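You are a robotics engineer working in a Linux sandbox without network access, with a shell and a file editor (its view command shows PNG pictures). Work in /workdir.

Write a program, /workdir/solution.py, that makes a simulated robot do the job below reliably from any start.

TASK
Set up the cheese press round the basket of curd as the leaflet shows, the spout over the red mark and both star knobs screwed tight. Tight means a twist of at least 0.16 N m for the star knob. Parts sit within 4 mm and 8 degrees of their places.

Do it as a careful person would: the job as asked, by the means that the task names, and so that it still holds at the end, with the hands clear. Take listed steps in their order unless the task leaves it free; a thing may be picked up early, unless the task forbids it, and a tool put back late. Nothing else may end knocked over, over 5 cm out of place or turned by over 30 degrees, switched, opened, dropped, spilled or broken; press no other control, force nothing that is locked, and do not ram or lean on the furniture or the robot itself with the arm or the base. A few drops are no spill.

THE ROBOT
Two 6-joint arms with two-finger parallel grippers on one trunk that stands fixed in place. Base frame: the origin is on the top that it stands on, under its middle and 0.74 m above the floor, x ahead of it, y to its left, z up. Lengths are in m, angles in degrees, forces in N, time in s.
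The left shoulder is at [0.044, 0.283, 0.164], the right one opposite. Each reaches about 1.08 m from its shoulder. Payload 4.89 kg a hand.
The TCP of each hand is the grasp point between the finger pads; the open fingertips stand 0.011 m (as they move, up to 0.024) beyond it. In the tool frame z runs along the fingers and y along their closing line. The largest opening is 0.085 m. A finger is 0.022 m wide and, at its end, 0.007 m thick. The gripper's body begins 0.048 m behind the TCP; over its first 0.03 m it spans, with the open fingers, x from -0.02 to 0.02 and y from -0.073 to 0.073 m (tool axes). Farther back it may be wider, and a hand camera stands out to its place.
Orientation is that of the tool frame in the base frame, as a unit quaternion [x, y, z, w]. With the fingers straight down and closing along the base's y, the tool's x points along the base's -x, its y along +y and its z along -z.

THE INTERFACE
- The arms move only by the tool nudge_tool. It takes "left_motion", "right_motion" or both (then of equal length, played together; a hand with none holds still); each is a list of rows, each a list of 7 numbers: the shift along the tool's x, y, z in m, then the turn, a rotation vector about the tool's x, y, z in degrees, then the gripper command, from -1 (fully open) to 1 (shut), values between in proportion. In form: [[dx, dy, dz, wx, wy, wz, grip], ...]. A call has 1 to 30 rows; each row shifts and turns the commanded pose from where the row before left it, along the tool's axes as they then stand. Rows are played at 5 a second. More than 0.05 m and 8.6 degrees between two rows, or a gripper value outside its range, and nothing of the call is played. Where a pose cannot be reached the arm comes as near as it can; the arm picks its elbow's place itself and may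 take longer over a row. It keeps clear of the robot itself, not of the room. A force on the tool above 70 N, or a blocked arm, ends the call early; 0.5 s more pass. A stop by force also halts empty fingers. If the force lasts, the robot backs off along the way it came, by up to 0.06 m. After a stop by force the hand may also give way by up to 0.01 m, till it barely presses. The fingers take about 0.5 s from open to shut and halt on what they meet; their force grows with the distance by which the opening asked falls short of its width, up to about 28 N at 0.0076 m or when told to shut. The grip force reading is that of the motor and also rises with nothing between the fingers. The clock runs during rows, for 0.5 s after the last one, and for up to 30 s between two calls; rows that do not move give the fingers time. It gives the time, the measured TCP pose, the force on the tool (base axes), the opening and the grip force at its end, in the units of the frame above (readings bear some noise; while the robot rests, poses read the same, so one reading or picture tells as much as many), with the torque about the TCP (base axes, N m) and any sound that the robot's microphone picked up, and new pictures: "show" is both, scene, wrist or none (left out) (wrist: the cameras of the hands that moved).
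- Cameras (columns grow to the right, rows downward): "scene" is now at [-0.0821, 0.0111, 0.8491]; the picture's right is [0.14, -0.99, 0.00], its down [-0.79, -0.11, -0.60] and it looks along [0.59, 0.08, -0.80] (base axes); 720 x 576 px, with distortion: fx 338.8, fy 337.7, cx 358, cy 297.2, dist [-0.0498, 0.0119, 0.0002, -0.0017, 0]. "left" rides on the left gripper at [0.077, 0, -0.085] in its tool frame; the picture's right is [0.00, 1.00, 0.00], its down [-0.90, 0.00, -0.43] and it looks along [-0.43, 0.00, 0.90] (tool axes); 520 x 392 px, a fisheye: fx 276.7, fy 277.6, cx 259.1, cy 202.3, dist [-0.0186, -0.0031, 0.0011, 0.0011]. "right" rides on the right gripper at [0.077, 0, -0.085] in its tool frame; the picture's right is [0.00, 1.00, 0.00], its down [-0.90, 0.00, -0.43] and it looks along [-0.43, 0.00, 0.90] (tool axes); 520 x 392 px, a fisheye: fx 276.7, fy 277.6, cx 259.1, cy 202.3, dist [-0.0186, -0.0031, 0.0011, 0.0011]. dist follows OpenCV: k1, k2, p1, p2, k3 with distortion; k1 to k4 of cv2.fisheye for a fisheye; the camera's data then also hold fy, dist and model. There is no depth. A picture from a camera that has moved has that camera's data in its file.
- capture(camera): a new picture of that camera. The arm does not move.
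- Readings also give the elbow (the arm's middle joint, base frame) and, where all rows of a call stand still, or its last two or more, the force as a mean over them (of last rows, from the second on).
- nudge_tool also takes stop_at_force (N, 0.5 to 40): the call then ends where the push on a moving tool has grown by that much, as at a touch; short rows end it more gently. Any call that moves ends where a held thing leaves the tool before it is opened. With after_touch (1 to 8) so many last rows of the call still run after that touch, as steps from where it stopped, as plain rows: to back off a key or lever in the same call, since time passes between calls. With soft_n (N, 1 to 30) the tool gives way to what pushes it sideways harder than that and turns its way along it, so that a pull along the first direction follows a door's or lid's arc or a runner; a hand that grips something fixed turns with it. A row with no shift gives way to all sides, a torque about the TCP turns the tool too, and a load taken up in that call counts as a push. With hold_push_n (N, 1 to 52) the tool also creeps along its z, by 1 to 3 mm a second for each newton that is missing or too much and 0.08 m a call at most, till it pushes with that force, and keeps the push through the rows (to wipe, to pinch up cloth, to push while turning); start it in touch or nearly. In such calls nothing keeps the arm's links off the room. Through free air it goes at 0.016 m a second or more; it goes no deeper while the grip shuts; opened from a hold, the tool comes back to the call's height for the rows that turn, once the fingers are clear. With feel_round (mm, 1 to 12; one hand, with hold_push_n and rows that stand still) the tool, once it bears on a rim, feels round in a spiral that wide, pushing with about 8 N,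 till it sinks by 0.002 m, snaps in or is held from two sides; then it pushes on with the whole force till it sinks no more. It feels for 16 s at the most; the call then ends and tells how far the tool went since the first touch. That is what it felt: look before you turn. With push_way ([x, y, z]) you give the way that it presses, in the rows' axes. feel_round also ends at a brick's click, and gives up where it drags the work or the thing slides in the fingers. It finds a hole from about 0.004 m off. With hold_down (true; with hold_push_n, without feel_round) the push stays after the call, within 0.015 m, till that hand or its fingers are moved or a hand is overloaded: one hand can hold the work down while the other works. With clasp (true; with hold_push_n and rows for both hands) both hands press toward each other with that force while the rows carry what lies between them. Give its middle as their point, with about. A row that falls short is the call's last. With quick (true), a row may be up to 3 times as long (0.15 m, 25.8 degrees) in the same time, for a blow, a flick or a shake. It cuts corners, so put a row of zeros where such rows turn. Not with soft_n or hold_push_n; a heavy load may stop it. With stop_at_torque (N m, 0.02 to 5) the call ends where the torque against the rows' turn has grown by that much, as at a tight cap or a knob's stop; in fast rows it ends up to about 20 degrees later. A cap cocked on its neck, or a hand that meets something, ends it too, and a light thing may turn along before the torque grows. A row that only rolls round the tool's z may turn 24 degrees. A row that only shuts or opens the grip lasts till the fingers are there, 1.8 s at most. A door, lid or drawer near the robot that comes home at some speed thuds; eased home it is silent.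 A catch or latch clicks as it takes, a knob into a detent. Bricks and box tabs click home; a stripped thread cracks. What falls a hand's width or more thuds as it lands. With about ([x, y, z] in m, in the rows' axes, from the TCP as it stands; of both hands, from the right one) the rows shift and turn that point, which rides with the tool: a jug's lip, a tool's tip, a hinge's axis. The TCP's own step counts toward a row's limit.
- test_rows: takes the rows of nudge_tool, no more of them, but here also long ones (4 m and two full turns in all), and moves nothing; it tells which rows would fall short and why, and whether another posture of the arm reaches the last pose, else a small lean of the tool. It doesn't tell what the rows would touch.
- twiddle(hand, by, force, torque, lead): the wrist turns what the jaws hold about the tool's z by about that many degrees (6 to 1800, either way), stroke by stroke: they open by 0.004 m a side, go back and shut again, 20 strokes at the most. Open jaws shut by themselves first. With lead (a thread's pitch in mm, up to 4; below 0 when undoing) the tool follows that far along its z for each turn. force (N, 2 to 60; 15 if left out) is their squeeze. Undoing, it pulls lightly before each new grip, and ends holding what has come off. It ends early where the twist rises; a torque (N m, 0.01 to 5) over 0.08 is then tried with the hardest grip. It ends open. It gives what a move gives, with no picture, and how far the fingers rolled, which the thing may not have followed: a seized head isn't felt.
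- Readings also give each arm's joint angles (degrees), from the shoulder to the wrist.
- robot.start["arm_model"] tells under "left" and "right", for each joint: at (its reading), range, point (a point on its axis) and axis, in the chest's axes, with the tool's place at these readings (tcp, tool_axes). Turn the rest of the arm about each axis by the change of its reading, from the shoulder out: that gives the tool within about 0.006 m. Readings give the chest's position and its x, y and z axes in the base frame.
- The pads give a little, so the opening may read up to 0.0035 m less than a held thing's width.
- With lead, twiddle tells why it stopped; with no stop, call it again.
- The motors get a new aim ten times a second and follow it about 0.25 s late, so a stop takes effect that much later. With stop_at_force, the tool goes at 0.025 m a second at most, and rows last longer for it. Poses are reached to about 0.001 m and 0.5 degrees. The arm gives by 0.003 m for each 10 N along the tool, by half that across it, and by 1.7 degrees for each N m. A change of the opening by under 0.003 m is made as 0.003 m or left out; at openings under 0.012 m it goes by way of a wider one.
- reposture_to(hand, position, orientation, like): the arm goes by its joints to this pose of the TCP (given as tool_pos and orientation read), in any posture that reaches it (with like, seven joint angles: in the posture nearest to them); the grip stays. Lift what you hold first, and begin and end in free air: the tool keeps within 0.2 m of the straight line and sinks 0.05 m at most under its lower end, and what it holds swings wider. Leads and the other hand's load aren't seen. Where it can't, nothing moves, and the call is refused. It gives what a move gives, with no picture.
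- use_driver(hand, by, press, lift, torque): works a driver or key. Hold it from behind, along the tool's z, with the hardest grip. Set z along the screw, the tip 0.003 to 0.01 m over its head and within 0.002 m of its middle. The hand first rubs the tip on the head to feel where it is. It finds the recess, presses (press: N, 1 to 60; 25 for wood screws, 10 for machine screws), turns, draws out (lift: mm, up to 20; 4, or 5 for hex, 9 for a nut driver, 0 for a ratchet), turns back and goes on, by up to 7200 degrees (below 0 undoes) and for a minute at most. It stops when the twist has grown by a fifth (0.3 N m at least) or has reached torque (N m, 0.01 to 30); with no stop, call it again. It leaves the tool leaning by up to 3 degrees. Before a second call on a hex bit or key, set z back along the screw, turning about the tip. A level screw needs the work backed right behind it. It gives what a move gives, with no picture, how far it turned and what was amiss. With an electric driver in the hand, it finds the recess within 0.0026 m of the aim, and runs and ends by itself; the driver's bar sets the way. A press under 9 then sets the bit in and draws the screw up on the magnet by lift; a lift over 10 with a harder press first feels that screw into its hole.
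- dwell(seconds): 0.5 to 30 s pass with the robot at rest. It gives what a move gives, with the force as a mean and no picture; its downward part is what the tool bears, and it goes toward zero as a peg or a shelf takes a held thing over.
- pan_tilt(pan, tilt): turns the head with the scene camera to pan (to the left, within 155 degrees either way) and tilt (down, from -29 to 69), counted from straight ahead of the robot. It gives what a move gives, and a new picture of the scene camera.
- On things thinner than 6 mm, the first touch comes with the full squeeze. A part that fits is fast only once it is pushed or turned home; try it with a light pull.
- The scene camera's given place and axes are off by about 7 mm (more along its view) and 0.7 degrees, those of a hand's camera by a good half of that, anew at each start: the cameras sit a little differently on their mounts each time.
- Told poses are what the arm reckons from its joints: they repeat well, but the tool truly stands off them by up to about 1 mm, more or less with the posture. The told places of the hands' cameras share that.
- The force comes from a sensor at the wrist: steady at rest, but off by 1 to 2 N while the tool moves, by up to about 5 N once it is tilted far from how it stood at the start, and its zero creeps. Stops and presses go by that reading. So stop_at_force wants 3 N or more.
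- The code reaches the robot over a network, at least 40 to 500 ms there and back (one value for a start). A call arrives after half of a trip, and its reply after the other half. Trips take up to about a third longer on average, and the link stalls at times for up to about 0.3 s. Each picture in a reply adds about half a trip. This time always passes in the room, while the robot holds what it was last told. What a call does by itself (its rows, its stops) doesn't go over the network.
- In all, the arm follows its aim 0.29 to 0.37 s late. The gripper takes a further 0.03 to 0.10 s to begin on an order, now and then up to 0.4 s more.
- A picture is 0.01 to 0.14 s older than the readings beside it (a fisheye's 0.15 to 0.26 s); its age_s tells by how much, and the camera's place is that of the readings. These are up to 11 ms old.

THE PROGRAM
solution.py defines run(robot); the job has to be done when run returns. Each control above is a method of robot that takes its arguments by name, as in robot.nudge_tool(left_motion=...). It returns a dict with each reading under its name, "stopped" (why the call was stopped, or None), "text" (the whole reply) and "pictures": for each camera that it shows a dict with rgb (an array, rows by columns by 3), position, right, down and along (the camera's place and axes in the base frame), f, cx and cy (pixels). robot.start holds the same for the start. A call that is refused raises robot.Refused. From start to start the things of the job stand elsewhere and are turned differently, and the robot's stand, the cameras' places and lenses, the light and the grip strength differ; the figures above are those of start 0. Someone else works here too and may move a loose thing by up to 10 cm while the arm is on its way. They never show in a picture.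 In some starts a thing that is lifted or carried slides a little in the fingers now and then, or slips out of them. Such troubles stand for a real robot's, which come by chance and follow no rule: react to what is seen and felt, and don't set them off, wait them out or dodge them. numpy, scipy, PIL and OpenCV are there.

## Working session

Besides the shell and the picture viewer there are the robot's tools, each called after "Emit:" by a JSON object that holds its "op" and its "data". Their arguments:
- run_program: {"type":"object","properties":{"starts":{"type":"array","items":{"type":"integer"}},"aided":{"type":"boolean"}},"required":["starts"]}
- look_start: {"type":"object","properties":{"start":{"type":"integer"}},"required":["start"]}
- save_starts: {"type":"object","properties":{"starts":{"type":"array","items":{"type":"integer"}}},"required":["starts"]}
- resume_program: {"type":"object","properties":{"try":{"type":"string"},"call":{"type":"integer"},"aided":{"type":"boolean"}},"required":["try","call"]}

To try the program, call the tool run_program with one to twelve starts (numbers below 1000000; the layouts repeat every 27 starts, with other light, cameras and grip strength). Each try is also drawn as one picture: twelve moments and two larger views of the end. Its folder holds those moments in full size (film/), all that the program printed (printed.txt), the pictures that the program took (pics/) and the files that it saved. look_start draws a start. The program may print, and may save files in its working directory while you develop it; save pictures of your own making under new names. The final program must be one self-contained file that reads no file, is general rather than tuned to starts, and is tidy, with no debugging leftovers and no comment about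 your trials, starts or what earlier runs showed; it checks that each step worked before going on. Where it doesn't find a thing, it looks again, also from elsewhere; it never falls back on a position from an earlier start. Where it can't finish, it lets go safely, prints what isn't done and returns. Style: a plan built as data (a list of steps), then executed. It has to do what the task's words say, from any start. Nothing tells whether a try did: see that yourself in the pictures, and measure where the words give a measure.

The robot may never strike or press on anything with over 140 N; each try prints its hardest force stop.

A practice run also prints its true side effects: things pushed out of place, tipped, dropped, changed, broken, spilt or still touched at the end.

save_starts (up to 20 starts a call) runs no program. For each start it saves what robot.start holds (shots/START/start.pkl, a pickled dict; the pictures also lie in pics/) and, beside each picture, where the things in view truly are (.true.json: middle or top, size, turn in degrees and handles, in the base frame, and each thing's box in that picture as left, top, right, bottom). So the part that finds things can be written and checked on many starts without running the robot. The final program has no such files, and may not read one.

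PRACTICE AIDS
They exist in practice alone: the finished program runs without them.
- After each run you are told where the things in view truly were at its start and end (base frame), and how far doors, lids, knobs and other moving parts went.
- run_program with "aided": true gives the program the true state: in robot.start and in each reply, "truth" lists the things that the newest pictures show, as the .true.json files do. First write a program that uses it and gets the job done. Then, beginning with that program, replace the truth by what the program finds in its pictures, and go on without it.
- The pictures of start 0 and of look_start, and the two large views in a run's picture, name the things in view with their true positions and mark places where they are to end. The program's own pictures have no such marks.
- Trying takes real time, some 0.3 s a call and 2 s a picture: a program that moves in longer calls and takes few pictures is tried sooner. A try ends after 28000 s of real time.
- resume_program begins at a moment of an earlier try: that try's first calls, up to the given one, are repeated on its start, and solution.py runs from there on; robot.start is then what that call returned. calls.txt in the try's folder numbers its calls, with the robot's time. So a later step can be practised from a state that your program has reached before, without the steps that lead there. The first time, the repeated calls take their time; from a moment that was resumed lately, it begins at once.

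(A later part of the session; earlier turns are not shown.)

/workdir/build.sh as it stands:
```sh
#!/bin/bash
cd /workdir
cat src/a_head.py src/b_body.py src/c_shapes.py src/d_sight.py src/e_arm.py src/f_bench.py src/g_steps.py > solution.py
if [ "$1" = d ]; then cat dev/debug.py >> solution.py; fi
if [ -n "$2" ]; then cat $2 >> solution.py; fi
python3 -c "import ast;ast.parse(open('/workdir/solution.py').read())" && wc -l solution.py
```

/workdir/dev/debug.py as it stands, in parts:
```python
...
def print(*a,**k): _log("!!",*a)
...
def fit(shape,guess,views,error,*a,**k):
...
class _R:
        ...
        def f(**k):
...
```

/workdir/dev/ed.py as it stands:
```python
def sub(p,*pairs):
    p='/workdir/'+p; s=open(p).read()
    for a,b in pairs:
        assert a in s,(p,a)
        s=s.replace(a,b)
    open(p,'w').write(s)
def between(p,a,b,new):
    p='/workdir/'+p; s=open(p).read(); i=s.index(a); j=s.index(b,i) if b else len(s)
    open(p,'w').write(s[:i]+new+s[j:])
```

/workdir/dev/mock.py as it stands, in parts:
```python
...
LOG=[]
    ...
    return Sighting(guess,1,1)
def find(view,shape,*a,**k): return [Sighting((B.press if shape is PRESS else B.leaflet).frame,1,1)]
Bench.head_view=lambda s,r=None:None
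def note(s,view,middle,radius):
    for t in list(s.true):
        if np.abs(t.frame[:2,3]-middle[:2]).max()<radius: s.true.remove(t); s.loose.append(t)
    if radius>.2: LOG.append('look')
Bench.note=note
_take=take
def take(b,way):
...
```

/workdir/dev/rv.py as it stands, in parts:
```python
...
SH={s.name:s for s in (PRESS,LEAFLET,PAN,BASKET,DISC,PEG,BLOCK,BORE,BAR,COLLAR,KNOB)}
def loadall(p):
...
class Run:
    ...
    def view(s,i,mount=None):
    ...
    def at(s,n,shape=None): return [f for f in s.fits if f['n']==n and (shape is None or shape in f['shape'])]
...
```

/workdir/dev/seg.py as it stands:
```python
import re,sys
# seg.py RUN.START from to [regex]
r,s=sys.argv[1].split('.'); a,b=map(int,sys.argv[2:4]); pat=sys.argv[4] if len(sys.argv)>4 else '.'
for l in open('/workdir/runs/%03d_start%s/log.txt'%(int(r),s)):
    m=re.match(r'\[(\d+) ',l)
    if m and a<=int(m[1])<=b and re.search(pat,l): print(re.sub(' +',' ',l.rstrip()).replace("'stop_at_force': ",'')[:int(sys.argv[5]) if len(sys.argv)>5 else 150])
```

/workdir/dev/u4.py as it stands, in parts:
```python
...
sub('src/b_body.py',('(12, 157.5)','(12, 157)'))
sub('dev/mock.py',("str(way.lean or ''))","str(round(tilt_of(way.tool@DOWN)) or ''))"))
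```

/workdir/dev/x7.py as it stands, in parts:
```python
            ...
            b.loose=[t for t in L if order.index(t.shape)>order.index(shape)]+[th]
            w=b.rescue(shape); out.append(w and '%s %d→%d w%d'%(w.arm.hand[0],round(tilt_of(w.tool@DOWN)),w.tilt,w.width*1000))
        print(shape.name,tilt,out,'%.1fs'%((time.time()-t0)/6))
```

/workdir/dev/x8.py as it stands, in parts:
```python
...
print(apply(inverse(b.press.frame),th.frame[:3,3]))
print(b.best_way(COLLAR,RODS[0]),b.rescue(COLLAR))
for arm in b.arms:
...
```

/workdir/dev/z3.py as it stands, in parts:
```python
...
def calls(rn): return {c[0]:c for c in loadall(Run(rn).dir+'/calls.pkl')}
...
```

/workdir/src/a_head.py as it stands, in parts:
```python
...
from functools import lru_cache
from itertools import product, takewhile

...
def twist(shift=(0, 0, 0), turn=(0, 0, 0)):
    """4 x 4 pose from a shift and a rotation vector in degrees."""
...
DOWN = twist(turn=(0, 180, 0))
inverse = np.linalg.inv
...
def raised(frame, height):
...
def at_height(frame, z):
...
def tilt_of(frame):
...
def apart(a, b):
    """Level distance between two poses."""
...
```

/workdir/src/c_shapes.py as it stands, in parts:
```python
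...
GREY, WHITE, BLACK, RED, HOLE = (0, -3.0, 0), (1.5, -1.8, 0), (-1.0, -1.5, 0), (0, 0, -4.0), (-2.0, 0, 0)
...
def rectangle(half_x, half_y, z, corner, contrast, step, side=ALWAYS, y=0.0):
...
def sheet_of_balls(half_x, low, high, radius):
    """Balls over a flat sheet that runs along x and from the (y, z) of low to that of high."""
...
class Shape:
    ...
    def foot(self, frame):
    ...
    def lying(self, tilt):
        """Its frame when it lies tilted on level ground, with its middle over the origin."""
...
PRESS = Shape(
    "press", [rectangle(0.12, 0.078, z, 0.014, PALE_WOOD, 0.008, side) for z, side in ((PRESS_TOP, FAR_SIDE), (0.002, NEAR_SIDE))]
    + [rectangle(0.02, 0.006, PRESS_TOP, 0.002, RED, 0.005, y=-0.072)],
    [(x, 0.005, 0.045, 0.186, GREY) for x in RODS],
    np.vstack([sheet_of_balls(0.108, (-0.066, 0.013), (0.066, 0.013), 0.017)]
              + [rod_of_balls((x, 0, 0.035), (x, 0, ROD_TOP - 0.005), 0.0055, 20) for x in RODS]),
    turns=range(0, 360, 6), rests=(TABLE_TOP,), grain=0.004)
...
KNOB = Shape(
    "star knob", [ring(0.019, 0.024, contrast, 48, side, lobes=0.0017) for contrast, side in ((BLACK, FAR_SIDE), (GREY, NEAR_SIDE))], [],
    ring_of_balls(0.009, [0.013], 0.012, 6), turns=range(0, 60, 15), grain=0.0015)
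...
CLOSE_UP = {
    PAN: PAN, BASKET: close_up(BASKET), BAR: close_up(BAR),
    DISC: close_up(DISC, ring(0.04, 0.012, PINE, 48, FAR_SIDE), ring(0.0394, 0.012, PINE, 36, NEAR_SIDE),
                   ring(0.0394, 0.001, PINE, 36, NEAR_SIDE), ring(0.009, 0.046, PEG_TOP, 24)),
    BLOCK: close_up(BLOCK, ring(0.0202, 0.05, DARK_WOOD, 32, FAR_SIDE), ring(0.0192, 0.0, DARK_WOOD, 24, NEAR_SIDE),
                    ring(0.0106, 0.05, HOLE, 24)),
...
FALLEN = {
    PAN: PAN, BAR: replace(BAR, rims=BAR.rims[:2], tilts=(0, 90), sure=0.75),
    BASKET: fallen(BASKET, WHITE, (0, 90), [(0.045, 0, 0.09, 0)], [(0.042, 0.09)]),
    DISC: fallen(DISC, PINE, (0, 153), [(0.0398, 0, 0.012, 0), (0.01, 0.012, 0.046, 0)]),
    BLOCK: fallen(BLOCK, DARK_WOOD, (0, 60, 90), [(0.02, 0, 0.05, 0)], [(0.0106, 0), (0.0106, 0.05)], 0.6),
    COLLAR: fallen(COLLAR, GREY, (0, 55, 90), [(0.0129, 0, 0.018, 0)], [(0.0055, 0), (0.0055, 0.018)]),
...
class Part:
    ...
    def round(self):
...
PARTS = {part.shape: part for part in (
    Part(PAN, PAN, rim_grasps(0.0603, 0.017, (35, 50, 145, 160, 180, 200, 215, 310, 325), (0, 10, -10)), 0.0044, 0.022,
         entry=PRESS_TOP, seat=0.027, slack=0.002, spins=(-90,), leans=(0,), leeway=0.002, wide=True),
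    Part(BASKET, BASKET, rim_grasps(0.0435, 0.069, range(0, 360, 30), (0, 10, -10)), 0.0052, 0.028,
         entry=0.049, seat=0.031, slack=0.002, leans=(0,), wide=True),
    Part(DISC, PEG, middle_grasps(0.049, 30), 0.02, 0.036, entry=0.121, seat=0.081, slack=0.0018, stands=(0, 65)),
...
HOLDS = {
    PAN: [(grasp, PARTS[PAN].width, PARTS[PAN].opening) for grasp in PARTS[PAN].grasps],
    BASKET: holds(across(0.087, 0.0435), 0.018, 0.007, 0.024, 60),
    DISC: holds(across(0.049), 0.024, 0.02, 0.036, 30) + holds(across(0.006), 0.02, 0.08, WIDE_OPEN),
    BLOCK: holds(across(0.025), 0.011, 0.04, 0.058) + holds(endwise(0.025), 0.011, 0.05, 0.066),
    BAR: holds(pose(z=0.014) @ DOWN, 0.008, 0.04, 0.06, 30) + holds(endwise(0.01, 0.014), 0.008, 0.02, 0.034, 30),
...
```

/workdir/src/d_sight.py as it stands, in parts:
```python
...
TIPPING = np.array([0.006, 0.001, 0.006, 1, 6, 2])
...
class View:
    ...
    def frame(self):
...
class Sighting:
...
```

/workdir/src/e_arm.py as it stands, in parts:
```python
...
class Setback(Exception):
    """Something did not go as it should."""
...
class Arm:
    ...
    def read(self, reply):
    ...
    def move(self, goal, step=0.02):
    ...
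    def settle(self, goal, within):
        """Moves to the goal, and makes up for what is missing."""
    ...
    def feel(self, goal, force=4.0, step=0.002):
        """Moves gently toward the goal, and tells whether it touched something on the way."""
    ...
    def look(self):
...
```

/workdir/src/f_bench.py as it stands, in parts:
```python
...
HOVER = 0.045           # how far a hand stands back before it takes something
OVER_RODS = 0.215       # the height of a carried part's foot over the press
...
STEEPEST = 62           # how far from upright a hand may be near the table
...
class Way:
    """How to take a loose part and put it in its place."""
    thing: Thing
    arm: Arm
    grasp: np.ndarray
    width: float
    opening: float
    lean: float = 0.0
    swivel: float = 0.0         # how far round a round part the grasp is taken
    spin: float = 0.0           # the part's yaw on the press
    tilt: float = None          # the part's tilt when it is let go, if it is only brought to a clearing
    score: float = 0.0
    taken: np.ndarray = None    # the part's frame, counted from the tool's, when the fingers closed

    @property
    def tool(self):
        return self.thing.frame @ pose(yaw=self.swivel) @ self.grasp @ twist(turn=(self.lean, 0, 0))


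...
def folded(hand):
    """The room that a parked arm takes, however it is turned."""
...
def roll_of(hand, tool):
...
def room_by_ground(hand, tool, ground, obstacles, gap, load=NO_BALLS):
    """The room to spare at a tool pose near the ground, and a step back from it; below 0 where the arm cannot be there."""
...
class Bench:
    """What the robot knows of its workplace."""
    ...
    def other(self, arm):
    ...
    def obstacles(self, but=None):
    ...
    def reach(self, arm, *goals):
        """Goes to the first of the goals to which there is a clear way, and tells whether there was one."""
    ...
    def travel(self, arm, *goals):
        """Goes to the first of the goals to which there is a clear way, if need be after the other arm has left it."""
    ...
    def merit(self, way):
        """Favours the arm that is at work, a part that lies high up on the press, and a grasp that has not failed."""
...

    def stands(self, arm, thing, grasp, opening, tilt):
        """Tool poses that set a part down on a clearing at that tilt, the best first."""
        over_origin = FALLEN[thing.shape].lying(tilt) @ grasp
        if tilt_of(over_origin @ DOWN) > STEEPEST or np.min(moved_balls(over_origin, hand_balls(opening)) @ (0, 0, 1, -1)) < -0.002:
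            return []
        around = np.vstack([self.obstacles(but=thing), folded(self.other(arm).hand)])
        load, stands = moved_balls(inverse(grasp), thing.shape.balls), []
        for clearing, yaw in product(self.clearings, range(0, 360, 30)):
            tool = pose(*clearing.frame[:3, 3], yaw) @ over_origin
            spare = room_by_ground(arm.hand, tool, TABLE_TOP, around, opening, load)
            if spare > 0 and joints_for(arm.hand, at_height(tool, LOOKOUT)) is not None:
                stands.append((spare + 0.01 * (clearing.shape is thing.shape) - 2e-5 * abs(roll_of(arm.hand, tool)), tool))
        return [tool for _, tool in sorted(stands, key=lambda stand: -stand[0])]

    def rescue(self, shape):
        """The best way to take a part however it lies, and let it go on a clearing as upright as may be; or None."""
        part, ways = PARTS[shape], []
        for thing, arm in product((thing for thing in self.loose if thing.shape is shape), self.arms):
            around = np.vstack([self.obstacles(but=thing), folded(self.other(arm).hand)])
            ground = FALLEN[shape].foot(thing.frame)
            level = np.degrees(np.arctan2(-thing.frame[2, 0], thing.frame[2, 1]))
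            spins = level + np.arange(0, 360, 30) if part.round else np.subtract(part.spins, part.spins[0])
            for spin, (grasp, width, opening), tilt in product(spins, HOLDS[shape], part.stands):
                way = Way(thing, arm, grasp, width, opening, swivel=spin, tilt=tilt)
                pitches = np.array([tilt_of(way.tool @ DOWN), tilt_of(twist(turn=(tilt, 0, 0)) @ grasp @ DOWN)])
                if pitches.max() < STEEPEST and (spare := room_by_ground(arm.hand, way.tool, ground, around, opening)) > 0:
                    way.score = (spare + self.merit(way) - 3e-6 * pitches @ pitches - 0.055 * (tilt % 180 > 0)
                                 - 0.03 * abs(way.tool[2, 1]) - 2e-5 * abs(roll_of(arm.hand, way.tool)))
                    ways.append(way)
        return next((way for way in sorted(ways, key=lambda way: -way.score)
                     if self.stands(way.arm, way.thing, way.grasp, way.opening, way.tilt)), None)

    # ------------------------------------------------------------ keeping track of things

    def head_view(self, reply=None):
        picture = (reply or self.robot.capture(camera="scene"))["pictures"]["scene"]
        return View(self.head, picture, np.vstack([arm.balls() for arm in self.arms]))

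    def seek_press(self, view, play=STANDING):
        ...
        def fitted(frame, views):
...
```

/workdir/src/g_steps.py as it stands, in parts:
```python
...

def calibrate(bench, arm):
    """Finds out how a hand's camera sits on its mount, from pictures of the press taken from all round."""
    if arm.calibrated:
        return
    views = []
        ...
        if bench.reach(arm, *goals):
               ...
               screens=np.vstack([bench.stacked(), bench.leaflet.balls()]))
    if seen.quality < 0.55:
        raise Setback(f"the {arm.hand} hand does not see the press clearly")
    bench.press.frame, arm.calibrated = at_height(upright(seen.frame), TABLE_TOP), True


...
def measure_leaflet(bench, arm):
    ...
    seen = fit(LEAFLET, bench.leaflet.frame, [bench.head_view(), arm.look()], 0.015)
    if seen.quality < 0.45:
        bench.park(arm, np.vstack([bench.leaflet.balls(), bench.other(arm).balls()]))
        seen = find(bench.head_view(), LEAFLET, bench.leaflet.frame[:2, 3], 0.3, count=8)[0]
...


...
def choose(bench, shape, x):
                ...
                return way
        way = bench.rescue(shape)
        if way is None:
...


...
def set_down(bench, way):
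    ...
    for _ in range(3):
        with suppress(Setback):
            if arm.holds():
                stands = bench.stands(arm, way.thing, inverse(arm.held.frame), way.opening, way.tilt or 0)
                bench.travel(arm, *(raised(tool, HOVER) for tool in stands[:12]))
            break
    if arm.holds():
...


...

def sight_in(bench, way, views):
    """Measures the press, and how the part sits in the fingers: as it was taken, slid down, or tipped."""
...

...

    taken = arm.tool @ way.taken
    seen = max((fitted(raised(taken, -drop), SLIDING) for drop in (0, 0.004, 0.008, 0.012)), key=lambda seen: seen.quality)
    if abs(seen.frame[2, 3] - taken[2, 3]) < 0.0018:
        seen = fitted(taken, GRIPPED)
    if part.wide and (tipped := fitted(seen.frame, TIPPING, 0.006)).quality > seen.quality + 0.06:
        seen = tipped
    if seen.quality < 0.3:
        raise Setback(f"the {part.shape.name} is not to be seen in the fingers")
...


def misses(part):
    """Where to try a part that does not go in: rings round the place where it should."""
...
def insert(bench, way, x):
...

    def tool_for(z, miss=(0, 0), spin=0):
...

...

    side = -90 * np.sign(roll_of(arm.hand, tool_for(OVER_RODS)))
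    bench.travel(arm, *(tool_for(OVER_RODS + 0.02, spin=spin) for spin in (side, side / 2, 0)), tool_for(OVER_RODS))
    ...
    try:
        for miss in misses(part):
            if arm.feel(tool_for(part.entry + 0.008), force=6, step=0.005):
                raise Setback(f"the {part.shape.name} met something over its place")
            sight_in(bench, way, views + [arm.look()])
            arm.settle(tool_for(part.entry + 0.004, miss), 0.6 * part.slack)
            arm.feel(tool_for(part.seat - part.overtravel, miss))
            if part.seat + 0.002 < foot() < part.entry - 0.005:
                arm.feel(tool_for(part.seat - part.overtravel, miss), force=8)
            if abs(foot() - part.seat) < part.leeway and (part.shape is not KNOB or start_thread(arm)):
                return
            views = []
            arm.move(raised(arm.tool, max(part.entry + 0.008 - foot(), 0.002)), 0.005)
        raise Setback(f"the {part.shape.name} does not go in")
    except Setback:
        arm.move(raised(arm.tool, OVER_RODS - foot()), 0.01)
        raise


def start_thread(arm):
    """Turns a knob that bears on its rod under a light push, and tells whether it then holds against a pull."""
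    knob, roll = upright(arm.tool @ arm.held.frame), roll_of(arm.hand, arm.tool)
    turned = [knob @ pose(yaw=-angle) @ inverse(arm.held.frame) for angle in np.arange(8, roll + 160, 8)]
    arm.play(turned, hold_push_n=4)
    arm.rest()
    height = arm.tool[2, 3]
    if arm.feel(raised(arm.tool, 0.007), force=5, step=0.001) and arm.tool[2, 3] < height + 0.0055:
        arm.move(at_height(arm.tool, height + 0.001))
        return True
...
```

```bash
cd /workdir/dev && cat drops.py | head -30; python3 drops.py 2>&1 | tail -30 | cut -c1-220
```

```text
exec(open('rv.py').read().split("if __name__")[0])
import re
for d in sorted(sum((glob.glob('/workdir/runs/%03d_start*'%int(a)) for a in sys.argv[1:]),[])):
    C=loadall(d+'/calls.pkl'); L=open(d+'/log.txt').read()
    takes=[(int(m[1]),m[2],m[3]) for m in re.finditer(r'\[(\d+) \d+\] > take (\w+) (\w+ \w+)',L)]
    for i,(n,name,k,r) in enumerate(C):
        if 'left the tool' in (r['stopped'] or ''):
            _,h,part=[t for t in takes if t[0]<n][-1]
            j=max(j for j in range(i) if C[j][1]=='nudge_tool' and C[j][2].get(h+'_motion',[[0]*7])[0][6]==1 and C[j-1][2].get(h+'_motion',[[0]*7])[0][6]<1)
            p0=np.array(C[j][3][h+'_tool_pos']); p=np.array(r[h+'_tool_pos'])
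            before=min([t for c in C[:j][::-1] for t in c[3].get('truth') or [] if t['name']==part][:4],key=lambda t:np.linalg.norm(t['centre']-p0))
            others=[t['centre'] for c in C[:j] for t in c[3].get('truth') or [] if t['name']==part and np.linalg.norm(np.subtract(t['centre'],before['centre']))>.03] if part in('thrust collar','star knob') else []
            after=next((t for c in C[i+1:] for t in c[3].get('truth') or [] if t['name']==part and not any(np.linalg.norm(np.subtract(t['centre'],o))<.004 for o in others[-3:])),None)
            print(d.split('/')[-1],n,part,'dt %.1f'%(r['time']-C[j][3]['time']),'tool moved',(p-p0).round(3),'->',after and (np.subtract(after['centre'],before['centre']).round(3),'tilt',after['tilt'],after['foot_top_z']))
```

```bash
cd /workdir/dev && python3 drops.py $(seq 10 25) 2>&1 | tail -30 | cut -c1-200
```

```text
Traceback (most recent call last):
  File "/workdir/dev/drops.py", line 4, in <module>
    C=loadall(d+'/calls.pkl'); L=open(d+'/log.txt').read()
  File "<string>", line 8, in loadall
FileNotFoundError: [Errno 2] No such file or directory: '/workdir/runs/010_start19/calls.pkl'
```

```bash
cd /workdir/dev && for r in 18 19 20 21 22 23 24 25; do python3 drops.py $r 2>/dev/null | cut -c1-200; done; grep -h "left the tool\|slipp" ../runs/0{0,1}*/printed.txt ../runs/0{0,1}*/log.txt 2>/dev/null | cut -c1-140 | head
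```

```text
022_start0 150 cross bar dt 1.4 tool moved [-0.001  0.     0.032] -> (array([0.  , 0.01, 0.  ]), 'tilt', 0, [0.024, 0.044])
022_start1 53 curd basket dt 4.2 tool moved [0.066 0.045 0.188] -> (array([-0.01 ,  0.034,  0.   ]), 'tilt', 0, [0.016, 0.106])
022_start1 108 pressing block dt 4.7 tool moved [-0.039 -0.062  0.219] -> (array([-0.257, -0.016, -0.021]), 'tilt', 90, [-0.006, 0.046])
022_start4 31 whey pan dt 2.7 tool moved [0.    0.    0.045] -> (array([0.002, 0.012, 0.   ]), 'tilt', 0, [0.016, 0.038])
022_start4 66 curd basket dt 1.8 tool moved [-0.     0.     0.045] -> (array([-0.001,  0.003,  0.   ]), 'tilt', 0, [0.016, 0.106])
022_start4 101 pressing disc dt 4.3 tool moved [-0.036 -0.021  0.213] -> (array([0., 0., 0.]), 'tilt', 0, [0.016, 0.062])
022_start7 102 whey pan dt 8.1 tool moved [0.084 0.119 0.233] -> (array([0.012, 0.189, 0.017]), 'tilt', 2, [0.03, 0.058])
022_start9 113 cross bar dt 1.7 tool moved [-0.     0.     0.033] -> (array([0., 0., 0.]), 'tilt', 0, [0.024, 0.044])
023_start37 167 thrust collar dt 3.7 tool moved [0.005 0.03  0.093] -> None
023_start37 179 thrust collar dt 4.9 tool moved [0.031 0.047 0.22 ] -> None
023_start43 47 whey pan dt 3.9 tool moved [0.002 0.006 0.193] -> (array([-0.059, -0.126, -0.004]), 'tilt', 9, [-0.001, 0.046])
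023_start44 120 cross bar dt 2.4 tool moved [-0.004 -0.004  0.043] -> (array([-0.001,  0.001,  0.   ]), 'tilt', 0, [0.024, 0.044])
023_start46 129 pressing block dt 1.6 tool moved [-0.001  0.     0.039] -> (array([-0.004, -0.006,  0.   ]), 'tilt', 0, [0.016, 0.066])
023_start51 116 cross bar dt 3.7 tool moved [-0.018 -0.021  0.133] -> (array([-0.006, -0.004,  0.   ]), 'tilt', 0, [0.024, 0.044])
024_start57 103 cross bar dt 3.4 tool moved [-0.021 -0.029  0.128] -> (array([-0.007, -0.011,  0.   ]), 'tilt', 0, [0.024, 0.044])
024_start58 108 pressing block dt 2.0 tool moved [ 0.    -0.     0.045] -> (array([0.003, 0.001, 0.   ]), 'tilt', 0, [0.016, 0.066])
025_start55 109 pressing disc dt 2.1 tool moved [-0.     0.     0.045] -> (array([ 0.003, -0.002,  0.   ]), 'tilt', 0, [0.016, 0.062])
025_start58 116 pressing disc dt 6.4 tool moved [0.016 0.004 0.026] -> (array([0.015, 0.01 , 0.   ]), 'tilt', 0, [0.016, 0.062])
025_start58 152 pressing block dt 2.1 tool moved [-0.    -0.     0.045] -> (array([ 0.038, -0.023, -0.005]), 'tilt', 90, [0.012, 0.06])
025_start58 279 thrust collar dt 1.8 tool moved [-0.    -0.     0.045] -> (array([-0.001, -0.001,  0.   ]), 'tilt', 0, [0.016, 0.034])
025_start60 48 whey pan dt 1.6 tool moved [-0.001 -0.     0.038] -> (array([0.001, 0.001, 0.   ]), 'tilt', 0, [0.016, 0.038])
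```

```bash
cd /workdir/dev && cat > leans.py <<'E'
exec(open('rv.py').read().split("if __name__")[0])
import re
for d in sorted(glob.glob('/workdir/runs/02[0-5]*')):
    try: C={c[0]:c for c in loadall(d+'/calls.pkl')}
    except Exception: continue
    for m in re.finditer(r'\[(\d+) \d+\] > insert (\w+) cross bar \(.*lean (-?\d+)',open(d+'/log.txt').read()):
        n=int(m[1]); h=m[2]; o=[]
        for k in range(n,n+7):
            if k in C and C[k][3].get('truth') and C[k][3].get('pictures'):
                t=[t for t in C[k][3]['truth'] if 'cross' in t['name']]
                if t: o.append((C[k][3][h+'_finger_gap'],t[0]['tilt'],round(t[0]['foot_top_z'][1]-t[0]['foot_top_z'][0],3)))
        print(d.split('/')[-1],m[3],o,end=' | ')
E
python3 leans.py | sed 's/_start/./g'
```

```text
Traceback (most recent call last):
  File "/workdir/dev/leans.py", line 6, in <module>
    for m in re.finditer(r'\[(\d+) \d+\] > insert (\w+) cross bar \(.*lean (-?\d+)',open(d+'/log.txt').read()):
                                                                                    ~~~~^^^^^^^^^^^^^^
FileNotFoundError: [Errno 2] No such file or directory: '/workdir/runs/020_start0/log.txt'
```

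```bash
cd /workdir/dev && sed -i 's/02\[0-5\]/02[2-5]/' leans.py; python3 leans.py | sed 's/_start/./g'
```

```text
022.0 0 [] | 022.11 7 [] | 022.12 -7 [] | 022.2 7 [] | 022.25 0 [] | 022.4 -7 [] | 022.5 -7 [] | 022.6 0 [] | 022.8 0 [] | 022.9 0 [] | 023.34 0 [] | 023.37 0 [] | 023.40 0 [] | 023.41 0 [] | 023.42 0 [] | 023.44 -7 [] | 023.46 0 [] | 023.47 0 [] | 023.49 7 [] | 023.51 -7 [] | 023.51 -7 [] | 023.53 0 [] | 025.55 -7 [] | 025.56 0 [] | 025.57 0 [] | 025.58 0 [] | 025.59 0 [] | 025.60 0 [] | 
```

```bash
cd /workdir/dev && sed -i "s/ and C\[k\]\[3\].get('pictures')/ and C[k][2].get('show')/" leans.py; python3 leans.py | sed 's/_start/./g'
```

```text
022.0 0 [(0.04, 0, 0.021), (0.04, 0, 0.021)] | 022.11 7 [(0.041, 4, 0.025), (0.041, 3, 0.024)] | 022.12 -7 [(0.0407, 4, 0.023), (0.0407, 4, 0.023)] | 022.2 7 [(0.0413, 5, 0.024), (0.0413, 4, 0.024)] | 022.25 0 [(0.0399, 0, 0.021), (0.0399, 0, 0.021)] | 022.4 -7 [(0.04, 0, 0.021), (0.04, 0, 0.021)] | 022.5 -7 [(0.04, 1, 0.022), (0.04, 0, 0.021)] | 022.6 0 [(0.04, 0, 0.02), (0.04, 0, 0.02)] | 022.8 0 [(0.04, 0, 0.021), (0.04, 0, 0.021)] | 022.9 0 [(0.04, 0, 0.021), (0.04, 0, 0.021)] | 023.34 0 [(0.04, 0, 0.021), (0.04, 0, 0.021)] | 023.37 0 [(0.0399, 0, 0.021), (0.0399, 1, 0.022)] | 023.40 0 [(0.04, 0, 0.02), (0.04, 0, 0.021)] | 023.41 0 [(0.0399, 1, 0.023), (0.0399, 1, 0.023)] | 023.42 0 [(0.04, 0, 0.02), (0.04, 0, 0.021)] | 023.44 -7 [(0.0403, 3, 0.024), (0.0403, 3, 0.022)] | 023.46 0 [(0.0401, 0, 0.021), (0.0401, 0, 0.021)] | 023.47 0 [(0.0402, 1, 0.022), (0.0402, 0, 0.021)] | 023.49 7 [(0.0409, 5, 0.025), (0.0409, 5, 0.024)] | 023.51 -7 [(0.0, 0, 0.02)] | 023.51 -7 [(0.0416, 6, 0.024), (0.0416, 6, 0.024)] | 023.53 0 [(0.04, 0, 0.02), (0.04, 0, 0.021)] | 025.55 -7 [(0.0412, 6, 0.025), (0.0412, 6, 0.025)] | 025.56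 0 [(0.04, 180, 0.02), (0.04, 179, 0.02)] | 025.57 0 [(0.04, 0, 0.022), (0.04, 0, 0.02)] | 025.58 0 [(0.04, 179, 0.022), (0.04, 180, 0.021)] | 025.59 0 [(0.0399, 1, 0.022), (0.0399, 1, 0.022)] | 025.60 0 [(0.04, 2, 0.03), (0.04, 0, 0.021)] | 
```

```bash
cd /workdir/dev && python3 seg.py 25.60 126 141 . 150; python3 seg.py 25.55 167 290 '> |!!|note_|TOUCH' 150
```

```text
[127 261] r nudge 9 {4.0} [0.1582, -0.1894, 0.1047] F [0.6, -0.2, 0.9] Mz 0.02 gap 0.0281
[128 262] fit curd basket 1 (0.1384,-0.1501,0.0167,y85.9,t0.0) d [-0.2 0.2 0.2] q0.81 s0.82
[129 263] r nudge 1 [0.1581, -0.1894, 0.1049] F [0.4, -0.4, 1.7] Mz 0.04 gap 0.0053
[130 265] > insert right curd basket (0.1574,-0.1892,0.1045,y-154.1,t0.0) lean 0 spin 60 tilt None w 0.0052 score 0.055
[132 270] T curd basket [0.375, 0.029, 0.255] -13.0 7 [0.202, 0.307]
[132 270] fit curd basket 1 (0.3809,0.0351,0.2361,y9.8,t0.2) d [1. 0.8 1.6] q0.23 s0.65
[132 270] fit curd basket 1 (0.3808,0.0351,0.2318,y9.9,t0.2) d [0.9 0.8 1.3] q0.26 s0.67
[132 270] fit curd basket 1 (0.3802,0.0350,0.2279,y10.3,t0.2) d [0.3 0.7 1.4] q0.26 s0.67
[132 270] fit curd basket 1 (0.3806,0.0351,0.2240,y10.1,t0.2) d [0.6 0.8 1.5] q0.26 s0.71
[132 270] fit curd basket 1 (0.3820,0.0361,0.2281,y9.5,t3.2) d [ 1.2 0.9 -3.7] q0.17 s0.67
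[132 270] > set_down right curd basket (0.1574,-0.1892,0.1045,y-154.1,t0.0) lean 0 spin 60 tilt None w 0.0052 score 0.055
[134 277] r nudge 24 {4.0} [0.1452, -0.1853, 0.1346] F [0.9, -0.6, -2.9] Mz 0.01 gap 0.0053 TOUCH
[135 278] r nudge 1 [0.1452, -0.1853, 0.1346] F [0.4, -0.7, 0.0] Mz 0.01 gap 0.0281
[136 279] !! curd basket onto the pan: the curd basket is not to be seen in the fingers
[138 282] T curd basket [0.116, -0.168, 0.061] 95.0 0 [0.016, 0.106]
[140 286] fallen curd basket ['(0.1163,-0.1676,0.0161,y13.4,t0.0)T0 q0.94 s1.00']
[140 286] note_fallen + ['curd basket(0.1163,-0.1676,0.0161,y13.4,t0.0)T0'] - []
[140 286] > take right curd basket (0.1462,-0.1992,0.1041,y-136.6,t0.0) lean 0 spin 330 tilt None w 0.0052 score 0.055
[141 290] r nudge 1 [0.108, -0.1636, 0.2799] F [0.2, -0.8, 0.0] Mz 0.01 gap 0.0281
[167 322] !! pressing block over the disc's peg: FORCED DROP
[171 329] note_fallen + ['pressing block(0.5762,0.2137,0.0362,y172.8,t90.0)T90'] - []
[171 329] > take right pressing block (0.5794,0.2385,0.0492,y-97.2,t0.0) lean 0.0 spin 0.0 tilt 90 w 0.04 score -0.035
[180 347] > set_down right pressing block (0.5794,0.2385,0.0481,y-98.5,t0.0) lean 0.0 spin 0.0 tilt 90 w 0.04 score -0.035
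[182 354] r nudge 25 {4.0} [0.5762, 0.1937, 0.048] F [0.1, -0.3, 0.4] Mz 0.02 gap 0.0397 TOUCH
[188 364] note_fallen + ['pressing block(0.5569,0.1760,0.0351,y119.5,t90.0)T90'] - []
[188 364] > take right pressing block (0.5786,0.1883,0.0481,y-150.5,t0.0) lean 0.0 spin 0.0 tilt 90 w 0.04 score -0.020
[197 384] > set_down right pressing block (0.5791,0.1882,0.0477,y-150.2,t0.0) lean 0.0 spin 0.0 tilt 90 w 0.04 score -0.020
[199 390] r nudge 25 {4.0} [0.5763, 0.1931, 0.0476] F [0.1, -0.6, 1.3] Mz 0.02 gap 0.0391 TOUCH
[205 400] note_fallen + ['pressing block(0.5930,0.2132,0.0355,y-60.7,t90.0)T90'] - []
[205 400] > take right pressing block (0.5712,0.2009,0.0485,y-150.7,t0.0) lean 0.0 spin 0.0 tilt 90 w 0.04 score -0.020
[214 420] > set_down right pressing block (0.5716,0.2009,0.0480,y-150.4,t0.0) lean 0.0 spin 0.0 tilt 90 w 0.04 score -0.020
[216 425] r nudge 25 {4.0} [0.5766, 0.1936, 0.0489] F [0.8, 0.3, 0.0] Mz 0.01 gap 0.0397 TOUCH
[222 434] note_fallen + ['pressing block(0.5500,0.1878,0.0354,y119.7,t90.0)T90'] - []
[222 434] > take right pressing block (0.5717,0.2002,0.0484,y-150.3,t0.0) lean 0.0 spin 0.0 tilt 90 w 0.04 score -0.020
[231 455] > set_down right pressing block (0.5724,0.2001,0.0478,y-150.4,t0.0) lean 0.0 spin 0.0 tilt 90 w 0.04 score -0.020
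[233 460] r nudge 25 {4.0} [0.5774, 0.1938, 0.0471] F [0.3, 0.8, -0.5] Mz 0.01 gap 0.0397 TOUCH
[235 463] !! pressing block over the disc's peg: the pressing block cannot be reached
[239 470] note_fallen + ['pressing block(0.5600,0.1717,0.0350,y119.4,t90.0)T90'] - []
[239 470] > take right pressing block (0.5818,0.1840,0.0480,y-150.6,t0.0) lean 0.0 spin 0.0 tilt 90 w 0.04 score -0.020
[248 490] > set_down right pressing block (0.5825,0.1839,0.0481,y-150.0,t0.0) lean 0.0 spin 0.0 tilt 90 w 0.04 score -0.020
[250 496] r nudge 24 {4.0} [0.5765, 0.1942, 0.0485] F [0.1, 1.2, 0.1] Mz 0.01 gap 0.0391 TOUCH
[256 506] note_fallen + ['pressing block(0.5582,0.1747,0.0350,y119.9,t90.0)T90'] - []
[256 506] > take right pressing block (0.5799,0.1871,0.0480,y-150.1,t0.0) lean 0.0 spin 0.0 tilt 90 w 0.04 score -0.020
[265 526] > set_down right pressing block (0.5806,0.1876,0.0478,y-150.0,t0.0) lean 0.0 spin 0.0 tilt 90 w 0.04 score -0.020
[267 531] r nudge 25 {4.0} [0.5768, 0.1931, 0.0484] F [0.9, 0.8, 0.2] Mz 0.01 gap 0.0397 TOUCH
[273 541] note_fallen + ['pressing block(0.5989,0.2035,0.0342,y-60.8,t90.0)T90'] - []
[273 541] > take right pressing block (0.5771,0.1913,0.0472,y-150.8,t0.0) lean 0.0 spin 0.0 tilt 90 w 0.04 score -0.020
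[283 561] > set_down right pressing block (0.5771,0.1912,0.0479,y-150.8,t0.0) lean 0.0 spin 0.0 tilt 90 w 0.04 score -0.020
[283 561] !! pressing block over the disc's peg: the fingers did not close well on the pressing block
[287 568] note_fallen + ['pressing block(0.5584,0.1210,0.0357,y61.1,t90.0)T90'] - []
[287 568] > take right pressing block (0.5883,0.1044,0.0449,y151.1,t45.0) lean 0.0 spin 0.0 tilt 0 w 0.04 score 0.022
```

```bash
cd /workdir/dev && cat > x9.py <<'E'
exec(open('rv.py').read().split("if __name__")[0])
for run,n in (('25.55',347),('25.55',341),('25.60',132)):
    R=Run(run); fs=R.at(n); f=fs[0]; tool=f['k']['pivot']; v=R.view(f['views'][0],f['mount']); sh=SH[f['shape']]
    for drop in (0,.012,.024):
      o=[]
      for ang in (0,-8,8):
        pad=tool@twist((0,0,.012)); g=raised(pad@twist(turn=(0,ang,0))@inverse(pad)@f['guess'],-drop)
        s=fit(CLOSE_UP[sh],g,[v],.006,TIPPING,pivot=tool); o.append('q%.2f z%.3f t%.1f'%(s.quality,s.frame[2,3],tilt_of(s.frame)))
      print(run,n,drop,o)
E
python3 x9.py
```

```text
25.55 347 0 ['q0.62 z0.218 t3.8', 'q0.62 z0.218 t3.8', 'q0.59 z0.217 t2.3']
25.55 347 0.012 ['q0.28 z0.202 t9.7', 'q0.52 z0.199 t7.6', 'q0.28 z0.202 t9.7']
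25.55 347 0.024 ['q0.15 z0.179 t5.8', 'q0.11 z0.174 t8.6', 'q0.50 z0.199 t7.6']
25.55 341 0 ['q0.44 z0.207 t1.5', 'q0.43 z0.216 t10.1', 'q0.47 z0.206 t2.4']
25.55 341 0.012 ['q0.54 z0.198 t0.9', 'q0.54 z0.198 t0.7', 'q0.50 z0.198 t1.0']
25.55 341 0.024 ['q0.13 z0.187 t0.6', 'q0.14 z0.185 t9.9', 'q0.44 z0.197 t1.2']
25.60 132 0 ['q0.30 z0.231 t2.8', 'q0.35 z0.239 t4.1', 'q0.34 z0.237 t0.8']
25.60 132 0.012 ['q0.19 z0.227 t4.0', 'q0.33 z0.225 t3.5', 'q0.14 z0.225 t9.0']
25.60 132 0.024 ['q0.86 z0.211 t6.1', 'q0.87 z0.211 t6.1', 'q0.28 z0.204 t6.5']
```

```bash
cd /workdir/dev && cp -r ../src ../keep/src_025 && cat > e1.py <<'E'
exec(open('ed.py').read())
sub('src/a_head.py',("import product, takewhile","import islice, product, takewhile"))
sub('src/c_shapes.py',("""    np.vstack([sheet_of_balls(0.108, (-0.066, 0.013), (0.066, 0.013), 0.017)]
""","""    np.vstack([sheet_of_balls(0.103, (-0.061, 0.014), (0.061, 0.014), 0.017)]
              + [(*point[:3], 0.007) for point in rectangle(0.113, 0.071, 0.024, 0.005, GREY, 0.012)]
"""))
sub('src/f_bench.py',
("""    score: float = 0.0
""","""    stands: list = ()           # the tool poses at which it may be let go there
    score: float = 0.0
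"""),
("""    def stands(self, arm, thing, grasp, opening, tilt):
        \"\"\"Tool poses that set a part down on a clearing at that tilt, the best first.\"\"\"
        over_origin = FALLEN[thing.shape].lying(tilt) @ grasp
""","""    def stands(self, way):
        \"\"\"Tool poses that set a part down on a clearing, the best first.\"\"\"
        arm, thing, grasp, opening = way.arm, way.thing, way.grasp, way.opening
        over_origin = FALLEN[thing.shape].lying(way.tilt or 0) @ grasp
"""))
between('src/f_bench.py',"    def rescue(self","    # ------------------------------------------------------------ keeping track",'''    def rescue(self, things, tilts):
        """The best way to take one of the things however it lies, and let it go on a clearing at one of the tilts; or None."""
        @lru_cache(maxsize=None)
        def can_be_stood_up(thing, landing):
            now, thing.frame = thing.frame, np.reshape(landing, (4, 4))
            way, thing.frame = self.rescue([thing], tilts[:-1]), now
            return way is not None

        ways = []
        for thing, arm in product(things, self.arms):
            part, ground = PARTS[thing.shape], FALLEN[thing.shape].foot(thing.frame)
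            around = np.vstack([self.obstacles(but=thing) - (0, 0, 0, 0.002), folded(self.other(arm).hand)])
            level = np.degrees(np.arctan2(-thing.frame[2, 0], thing.frame[2, 1]))
            spins = level + np.arange(0, 360, 30) if part.round else np.subtract(part.spins, part.spins[0])
            for spin, (grasp, width, opening), tilt in product(spins, HOLDS[thing.shape], tilts):
                way = Way(thing, arm, grasp, width, opening, swivel=spin, tilt=tilt)
                pitches = np.array([tilt_of(way.tool @ DOWN), tilt_of(twist(turn=(tilt, 0, 0)) @ grasp @ DOWN)])
                if pitches.max() < STEEPEST and (spare := room_by_ground(arm.hand, way.tool, ground, around, opening)) > 0:
                    way.score = (spare + self.merit(way) - 3e-6 * pitches @ pitches - 0.055 * (tilt % 180 > 0)
                                 - 0.03 * abs(way.tool[2, 1]) - 2e-5 * abs(roll_of(arm.hand, way.tool)))
                    ways.append(way)
        for way in sorted(ways, key=lambda way: -way.score):
            useful = (tool for tool in self.stands(way)
                      if way.tilt != 90 or can_be_stood_up(way.thing, tuple((tool @ inverse(way.grasp)).round(5).flat)))
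            way.stands = list(islice(useful, 4))
            if way.stands:
                return way
        return None

''')
sub('src/g_steps.py',
("seen.quality < 0.55:\n        raise Setback(f\"the {arm.hand} hand does not see","seen.quality < 0.45:\n        raise Setback(f\"the {arm.hand} hand does not see"),
("""            calibrate(bench, arm)
            if bench.reach(arm, *goals):
                return arm.look()
""","""            with suppress(Setback):
                calibrate(bench, arm)
                if bench.reach(arm, *goals):
                    return arm.look()
"""),
("way = bench.rescue(shape)","way = bench.rescue([thing for thing in bench.loose if thing.shape is shape], PARTS[shape].stands)"),
("""                stands = bench.stands(arm, way.thing, inverse(arm.held.frame), way.opening, way.tilt or 0)
                bench.travel(arm, *(raised(tool, HOVER) for tool in stands[:12]))
""","""                arm.held.frame = way.taken
                bench.travel(arm, *(raised(tool, HOVER) for tool in [*way.stands, *bench.stands(way)[:12]]))
"""),
("""    taken = arm.tool @ way.taken
    seen = max(""","""    # A part that was taken with a lean may keep some of it, and then holds the fingers farther apart.
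    kept = np.sign(way.lean) * np.clip(4400 * (arm.gap - way.width), 0, 0.85 * abs(way.lean))
    taken = arm.tool @ PADS @ twist(turn=(-kept, 0, 0)) @ inverse(PADS) @ way.taken
    seen = max("""),
("""    if part.wide and (tipped := fitted(seen.frame, TIPPING, 0.006)).quality > seen.quality + 0.06:
        seen = tipped
""","""    if part.wide and (tipped := fitted(seen.frame, TIPPING, 0.006)).quality > seen.quality + 0.06:
        seen = tipped if tipped.frame[2, 3] < taken[2, 3] + 0.006 else seen
"""),
("""def sight_in(""","""PADS = twist((0, 0, 0.014))     # where the pads bear on a part, in the tool frame


def sight_in("""))
between('src/g_steps.py',"    side = -90 * np.sign(roll_of","def start_thread",'''    for miss in misses(part):
        side = -90 * np.sign(roll_of(arm.hand, tool_for(OVER_RODS)))
        bench.travel(arm, *(tool_for(OVER_RODS + 0.02, spin=spin) for spin in (side, side / 2, 0)), tool_for(OVER_RODS))
        views = [arm.look()]
        sight_in(bench, way, views)
        bench.travel(arm, tool_for(OVER_RODS))
        clear = arm.tool[2, 3] + 0.01
        with suppress(Setback) if False else nullcontext():
            pass
        try:
            if arm.feel(tool_for(part.entry + 0.008), force=6, step=0.005):
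                raise Setback(f"the {part.shape.name} met something over its place")
            sight_in(bench, way, views + [arm.look()])
            arm.settle(tool_for(part.entry + 0.004, miss), 0.6 * part.slack)
            arm.feel(tool_for(part.seat - part.overtravel, miss))
            if part.seat + 0.002 < foot() < part.entry - 0.008:
                arm.feel(tool_for(part.seat - part.overtravel, miss), force=8)
            if abs(foot() - part.seat) < part.leeway and (part.shape is not KNOB or start_thread(arm)):
                return
        except Setback:
            arm.move(at_height(arm.tool, clear), 0.01)
            raise
        arm.move(at_height(arm.tool, clear), 0.01)
    raise Setback(f"the {part.shape.name} does not go in")


''')
sub('src/g_steps.py',("""        with suppress(Setback) if False else nullcontext():
            pass
""",""))
E
python3 e1.py && cd .. && ./build.sh && cd dev && sed -i 's/b.rescue(shape)/b.rescue([th],PARTS[shape].stands)/' x7.py && sed -i 's/b.rescue(COLLAR)/b.rescue([th],(0,180,90)) is not None/; s/b.best_way(COLLAR,RODS\[0\])/b.best_way(COLLAR,RODS[0]) is not None/; /^for arm/,$d' x8.py && python3 x8.py | tail -1 && python3 x7.py
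```

```text
1741 solution.py
True True
whey pan 9 ['r 9→0 w4', 'r 9→0 w4', 'r 9→0 w4', 'r 9→0 w4', 'r 1→0 w4', 'r 9→0 w4'] 0.6s
curd basket 90 ['r 45→0 w7', 'r 45→0 w7', 'r 45→0 w7', 'r 41→0 w7', 'r 30→0 w7', 'r 30→0 w7'] 0.4s
pressing disc 153 ['l 33→65 w80', 'l 33→65 w80', 'l 48→65 w80', 'l 33→65 w80', 'r 48→65 w80', 'r 38→65 w80'] 0.3s
pressing block 90 ['l 45→180 w40', 'r 30→180 w40', 'r 30→180 w40', 'l 45→0 w40', 'r 30→0 w40', 'l 45→180 w40'] 0.9s
cross bar 90 ['l 0→50 w20', 'l 0→50 w20', 'l 0→50 w20', 'l 0→50 w20', 'l 0→50 w20', 'l 0→50 w20'] 0.3s
thrust collar 90 ['r 45→0 w26', 'r 30→0 w26', 'r 30→0 w26', 'r 45→180 w26', 'r 30→180 w26', 'r 30→0 w26'] 1.3s
star knob 66 ['r 21→0 w38', 'r 6→0 w38', 'r 6→0 w38', 'r 6→0 w38', 'r 6→0 w38', 'r 21→0 w38'] 0.4s
star knob 90 ['r 0→90 w38', 'l 45→0 w38', 'l 45→0 w38', 'r 0→90 w38', 'r 0→90 w38', 'r 30→0 w38'] 1.0s
star knob 180 ['r 30→90 w22', 'r 30→90 w22', 'r 30→90 w22', 'r 30→90 w22', 'r 45→90 w22', 'r 30→90 w22'] 1.7s
```

```bash
cd /workdir/dev && python3 - <<'E'
exec(open('ed.py').read())
between('dev/mock.py',"def note(s,view","_take=take","""def note(s,view,middle):
    for t in list(s.true):
        if np.abs(t.frame[:2,3]-middle[:2]).max()<.21: s.true.remove(t); s.loose.append(t)
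    LOG.append('look')
Bench.note_standing=note; Bench.check_loose=lambda s,v:None; Bench.note_fallen=lambda s,v,m:None
def measure(*a): pass
def sight_in(*a): pass
""")
sub('dev/mock.py',("def find(view,shape,*a,**k): return [Sighting((B.press if shape is PRESS else B.leaflet).frame,1,1)]","def find(view,shape,*a,**k): return [Sighting((B.press if shape is PRESS else B.leaflet).frame,1,1)]\nFake.capture=lambda s,**k:None"))
E
(timeout 550 python3 mock.py "range(0,14)" > /tmp/m1 2>&1 &  timeout 550 python3 mock.py "range(14,27)" > /tmp/m2 2>&1; wait); cat /tmp/m1 /tmp/m2 | sed 's/park[lr]([^)]*)/P/g; s/rows.*calls [0-9]*//' | cut -c1-210
```

```text
0 20s  P cal6 cal1 look look look SLIDE 0.16 right x0.00 p30 pan:r basket:r disc:l P cal6 block:l bar:l collar:l collar:l knob:l knob:l SLIDE 0.16 left x-0.00 p45 P P
1 6s  P cal6 cal1 look look look pan:r10 basket:r disc:r block:r bar:r7 collar:r collar:r knob:r knob:r P
2 6s  P cal6 cal1 look look look pan:r basket:r disc:r block:r bar:r7 collar:r collar:r knob:r knob:r P
3 6s  P cal6 cal1 look look look pan:r basket:r disc:r block:r bar:r collar:r collar:r knob:r knob:r P
4 6s  P cal6 cal1 look look look pan:r10 basket:r disc:r block:r bar:r7 collar:r collar:r knob:r knob:r P
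5 6s  P cal6 cal1 look look look pan:r10 basket:r disc:r block:r bar:r7 collar:r collar:r knob:r knob:r P
6 6s  P cal6 cal1 look look look pan:r basket:r disc:r block:r bar:r collar:r collar:r knob:r knob:r P
7 6s  P cal6 cal1 look look look pan:r10 basket:r disc:r block:r bar:r collar:r collar:r knob:r knob:r P
8 17s  P cal6 cal1 look look look SLIDE 0.12 right x0.00 p30 pan:r basket:r disc:l P cal6 block:l bar:l collar:l collar:l knob:l knob:l SLIDE 0.12 left x0.12 p0 P
9 6s  P cal6 cal1 look look look pan:r10 basket:r disc:r block:r bar:r collar:r collar:r knob:r knob:r P
10 18s  P cal6 cal1 look look look SLIDE 0.12 left x0.12 p0 pan:r P cal6 basket:r disc:l P block:l bar:l collar:l collar:l knob:l knob:l SLIDE 0.12 left x0.12 p0 P
11 6s  P cal6 cal1 look look look pan:r basket:r disc:r block:r bar:r7 collar:r collar:r knob:r knob:r P
12 5s  P cal6 cal1 look look look pan:r basket:r disc:r block:r bar:r7 collar:r collar:r knob:r knob:r P
13 13s  P cal6 cal1 look look look SLIDE 0.08 right x0.00 p30 pan:r basket:r disc:l P cal6 block:l bar:l collar:l collar:l knob:l knob:l SLIDE 0.08 left x-0.00 p-30 P
14 7s  P cal6 cal1 look look look pan:r10 basket:r disc:r block:r bar:r collar:r collar:r knob:r knob:r P
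15 7s  P cal6 cal1 look look look pan:r basket:r disc:r block:r bar:r collar:r collar:r knob:r knob:r P
16 14s  P cal6 cal1 look look look SLIDE 0.08 right x-0.12 p0 pan:r basket:r disc:l P cal6 block:l bar:l collar:l collar:l knob:l knob:l SLIDE 0.08 left x-0.00 p-30 P
17 6s  P cal6 cal1 look look look pan:r10 basket:r disc:r block:r bar:r7 collar:r collar:r knob:r knob:r P
18 5s  P cal6 cal1 look look look pan:r basket:r disc:r block:r bar:r collar:r collar:r knob:r knob:r P
19 16s  P cal6 cal1 look look look SLIDE 0.08 left x0.12 p0 pan:r P cal6 basket:r disc:l P block:l bar:l collar:l collar:l knob:l knob:l SLIDE 0.08 left x0.12 p0 P
20 6s  P cal6 cal1 look look look pan:r10 basket:r disc:r block:r bar:r7 collar:r collar:r knob:r knob:r P
21 6s  P cal6 cal1 look look look pan:r basket:r disc:r block:r bar:r7 collar:r collar:r knob:r knob:r P
22 6s  P cal6 cal1 look look look pan:r10 basket:r disc:r block:r bar:r7 collar:r collar:r knob:r knob:r P
23 6s  P cal6 cal1 look look look pan:r basket:r disc:r block:r bar:r7 collar:r collar:r knob:r knob:r P
24 6s  P cal6 cal1 look look look pan:r10 basket:r disc:r block:r bar:r7 collar:r collar:r knob:r knob:r P
25 39s  P P cal6 cal1 look look look SLIDE 0.32 right x0.00 p-45 pan:r P basket:r disc:r block:r bar:r collar:r collar:r knob:r knob:r SLIDE 0.32 right x-0.06 p-45 P
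26 13s  P cal6 cal1 look look look SLIDE 0.08 right x0.00 p30 pan:r basket:r disc:l P cal6 block:l bar:l collar:l collar:l knob:l knob:l SLIDE 0.08 left x0.18 p-0 P
```

```bash
cd /workdir && ./build.sh d
```

```text
1833 solution.py
```

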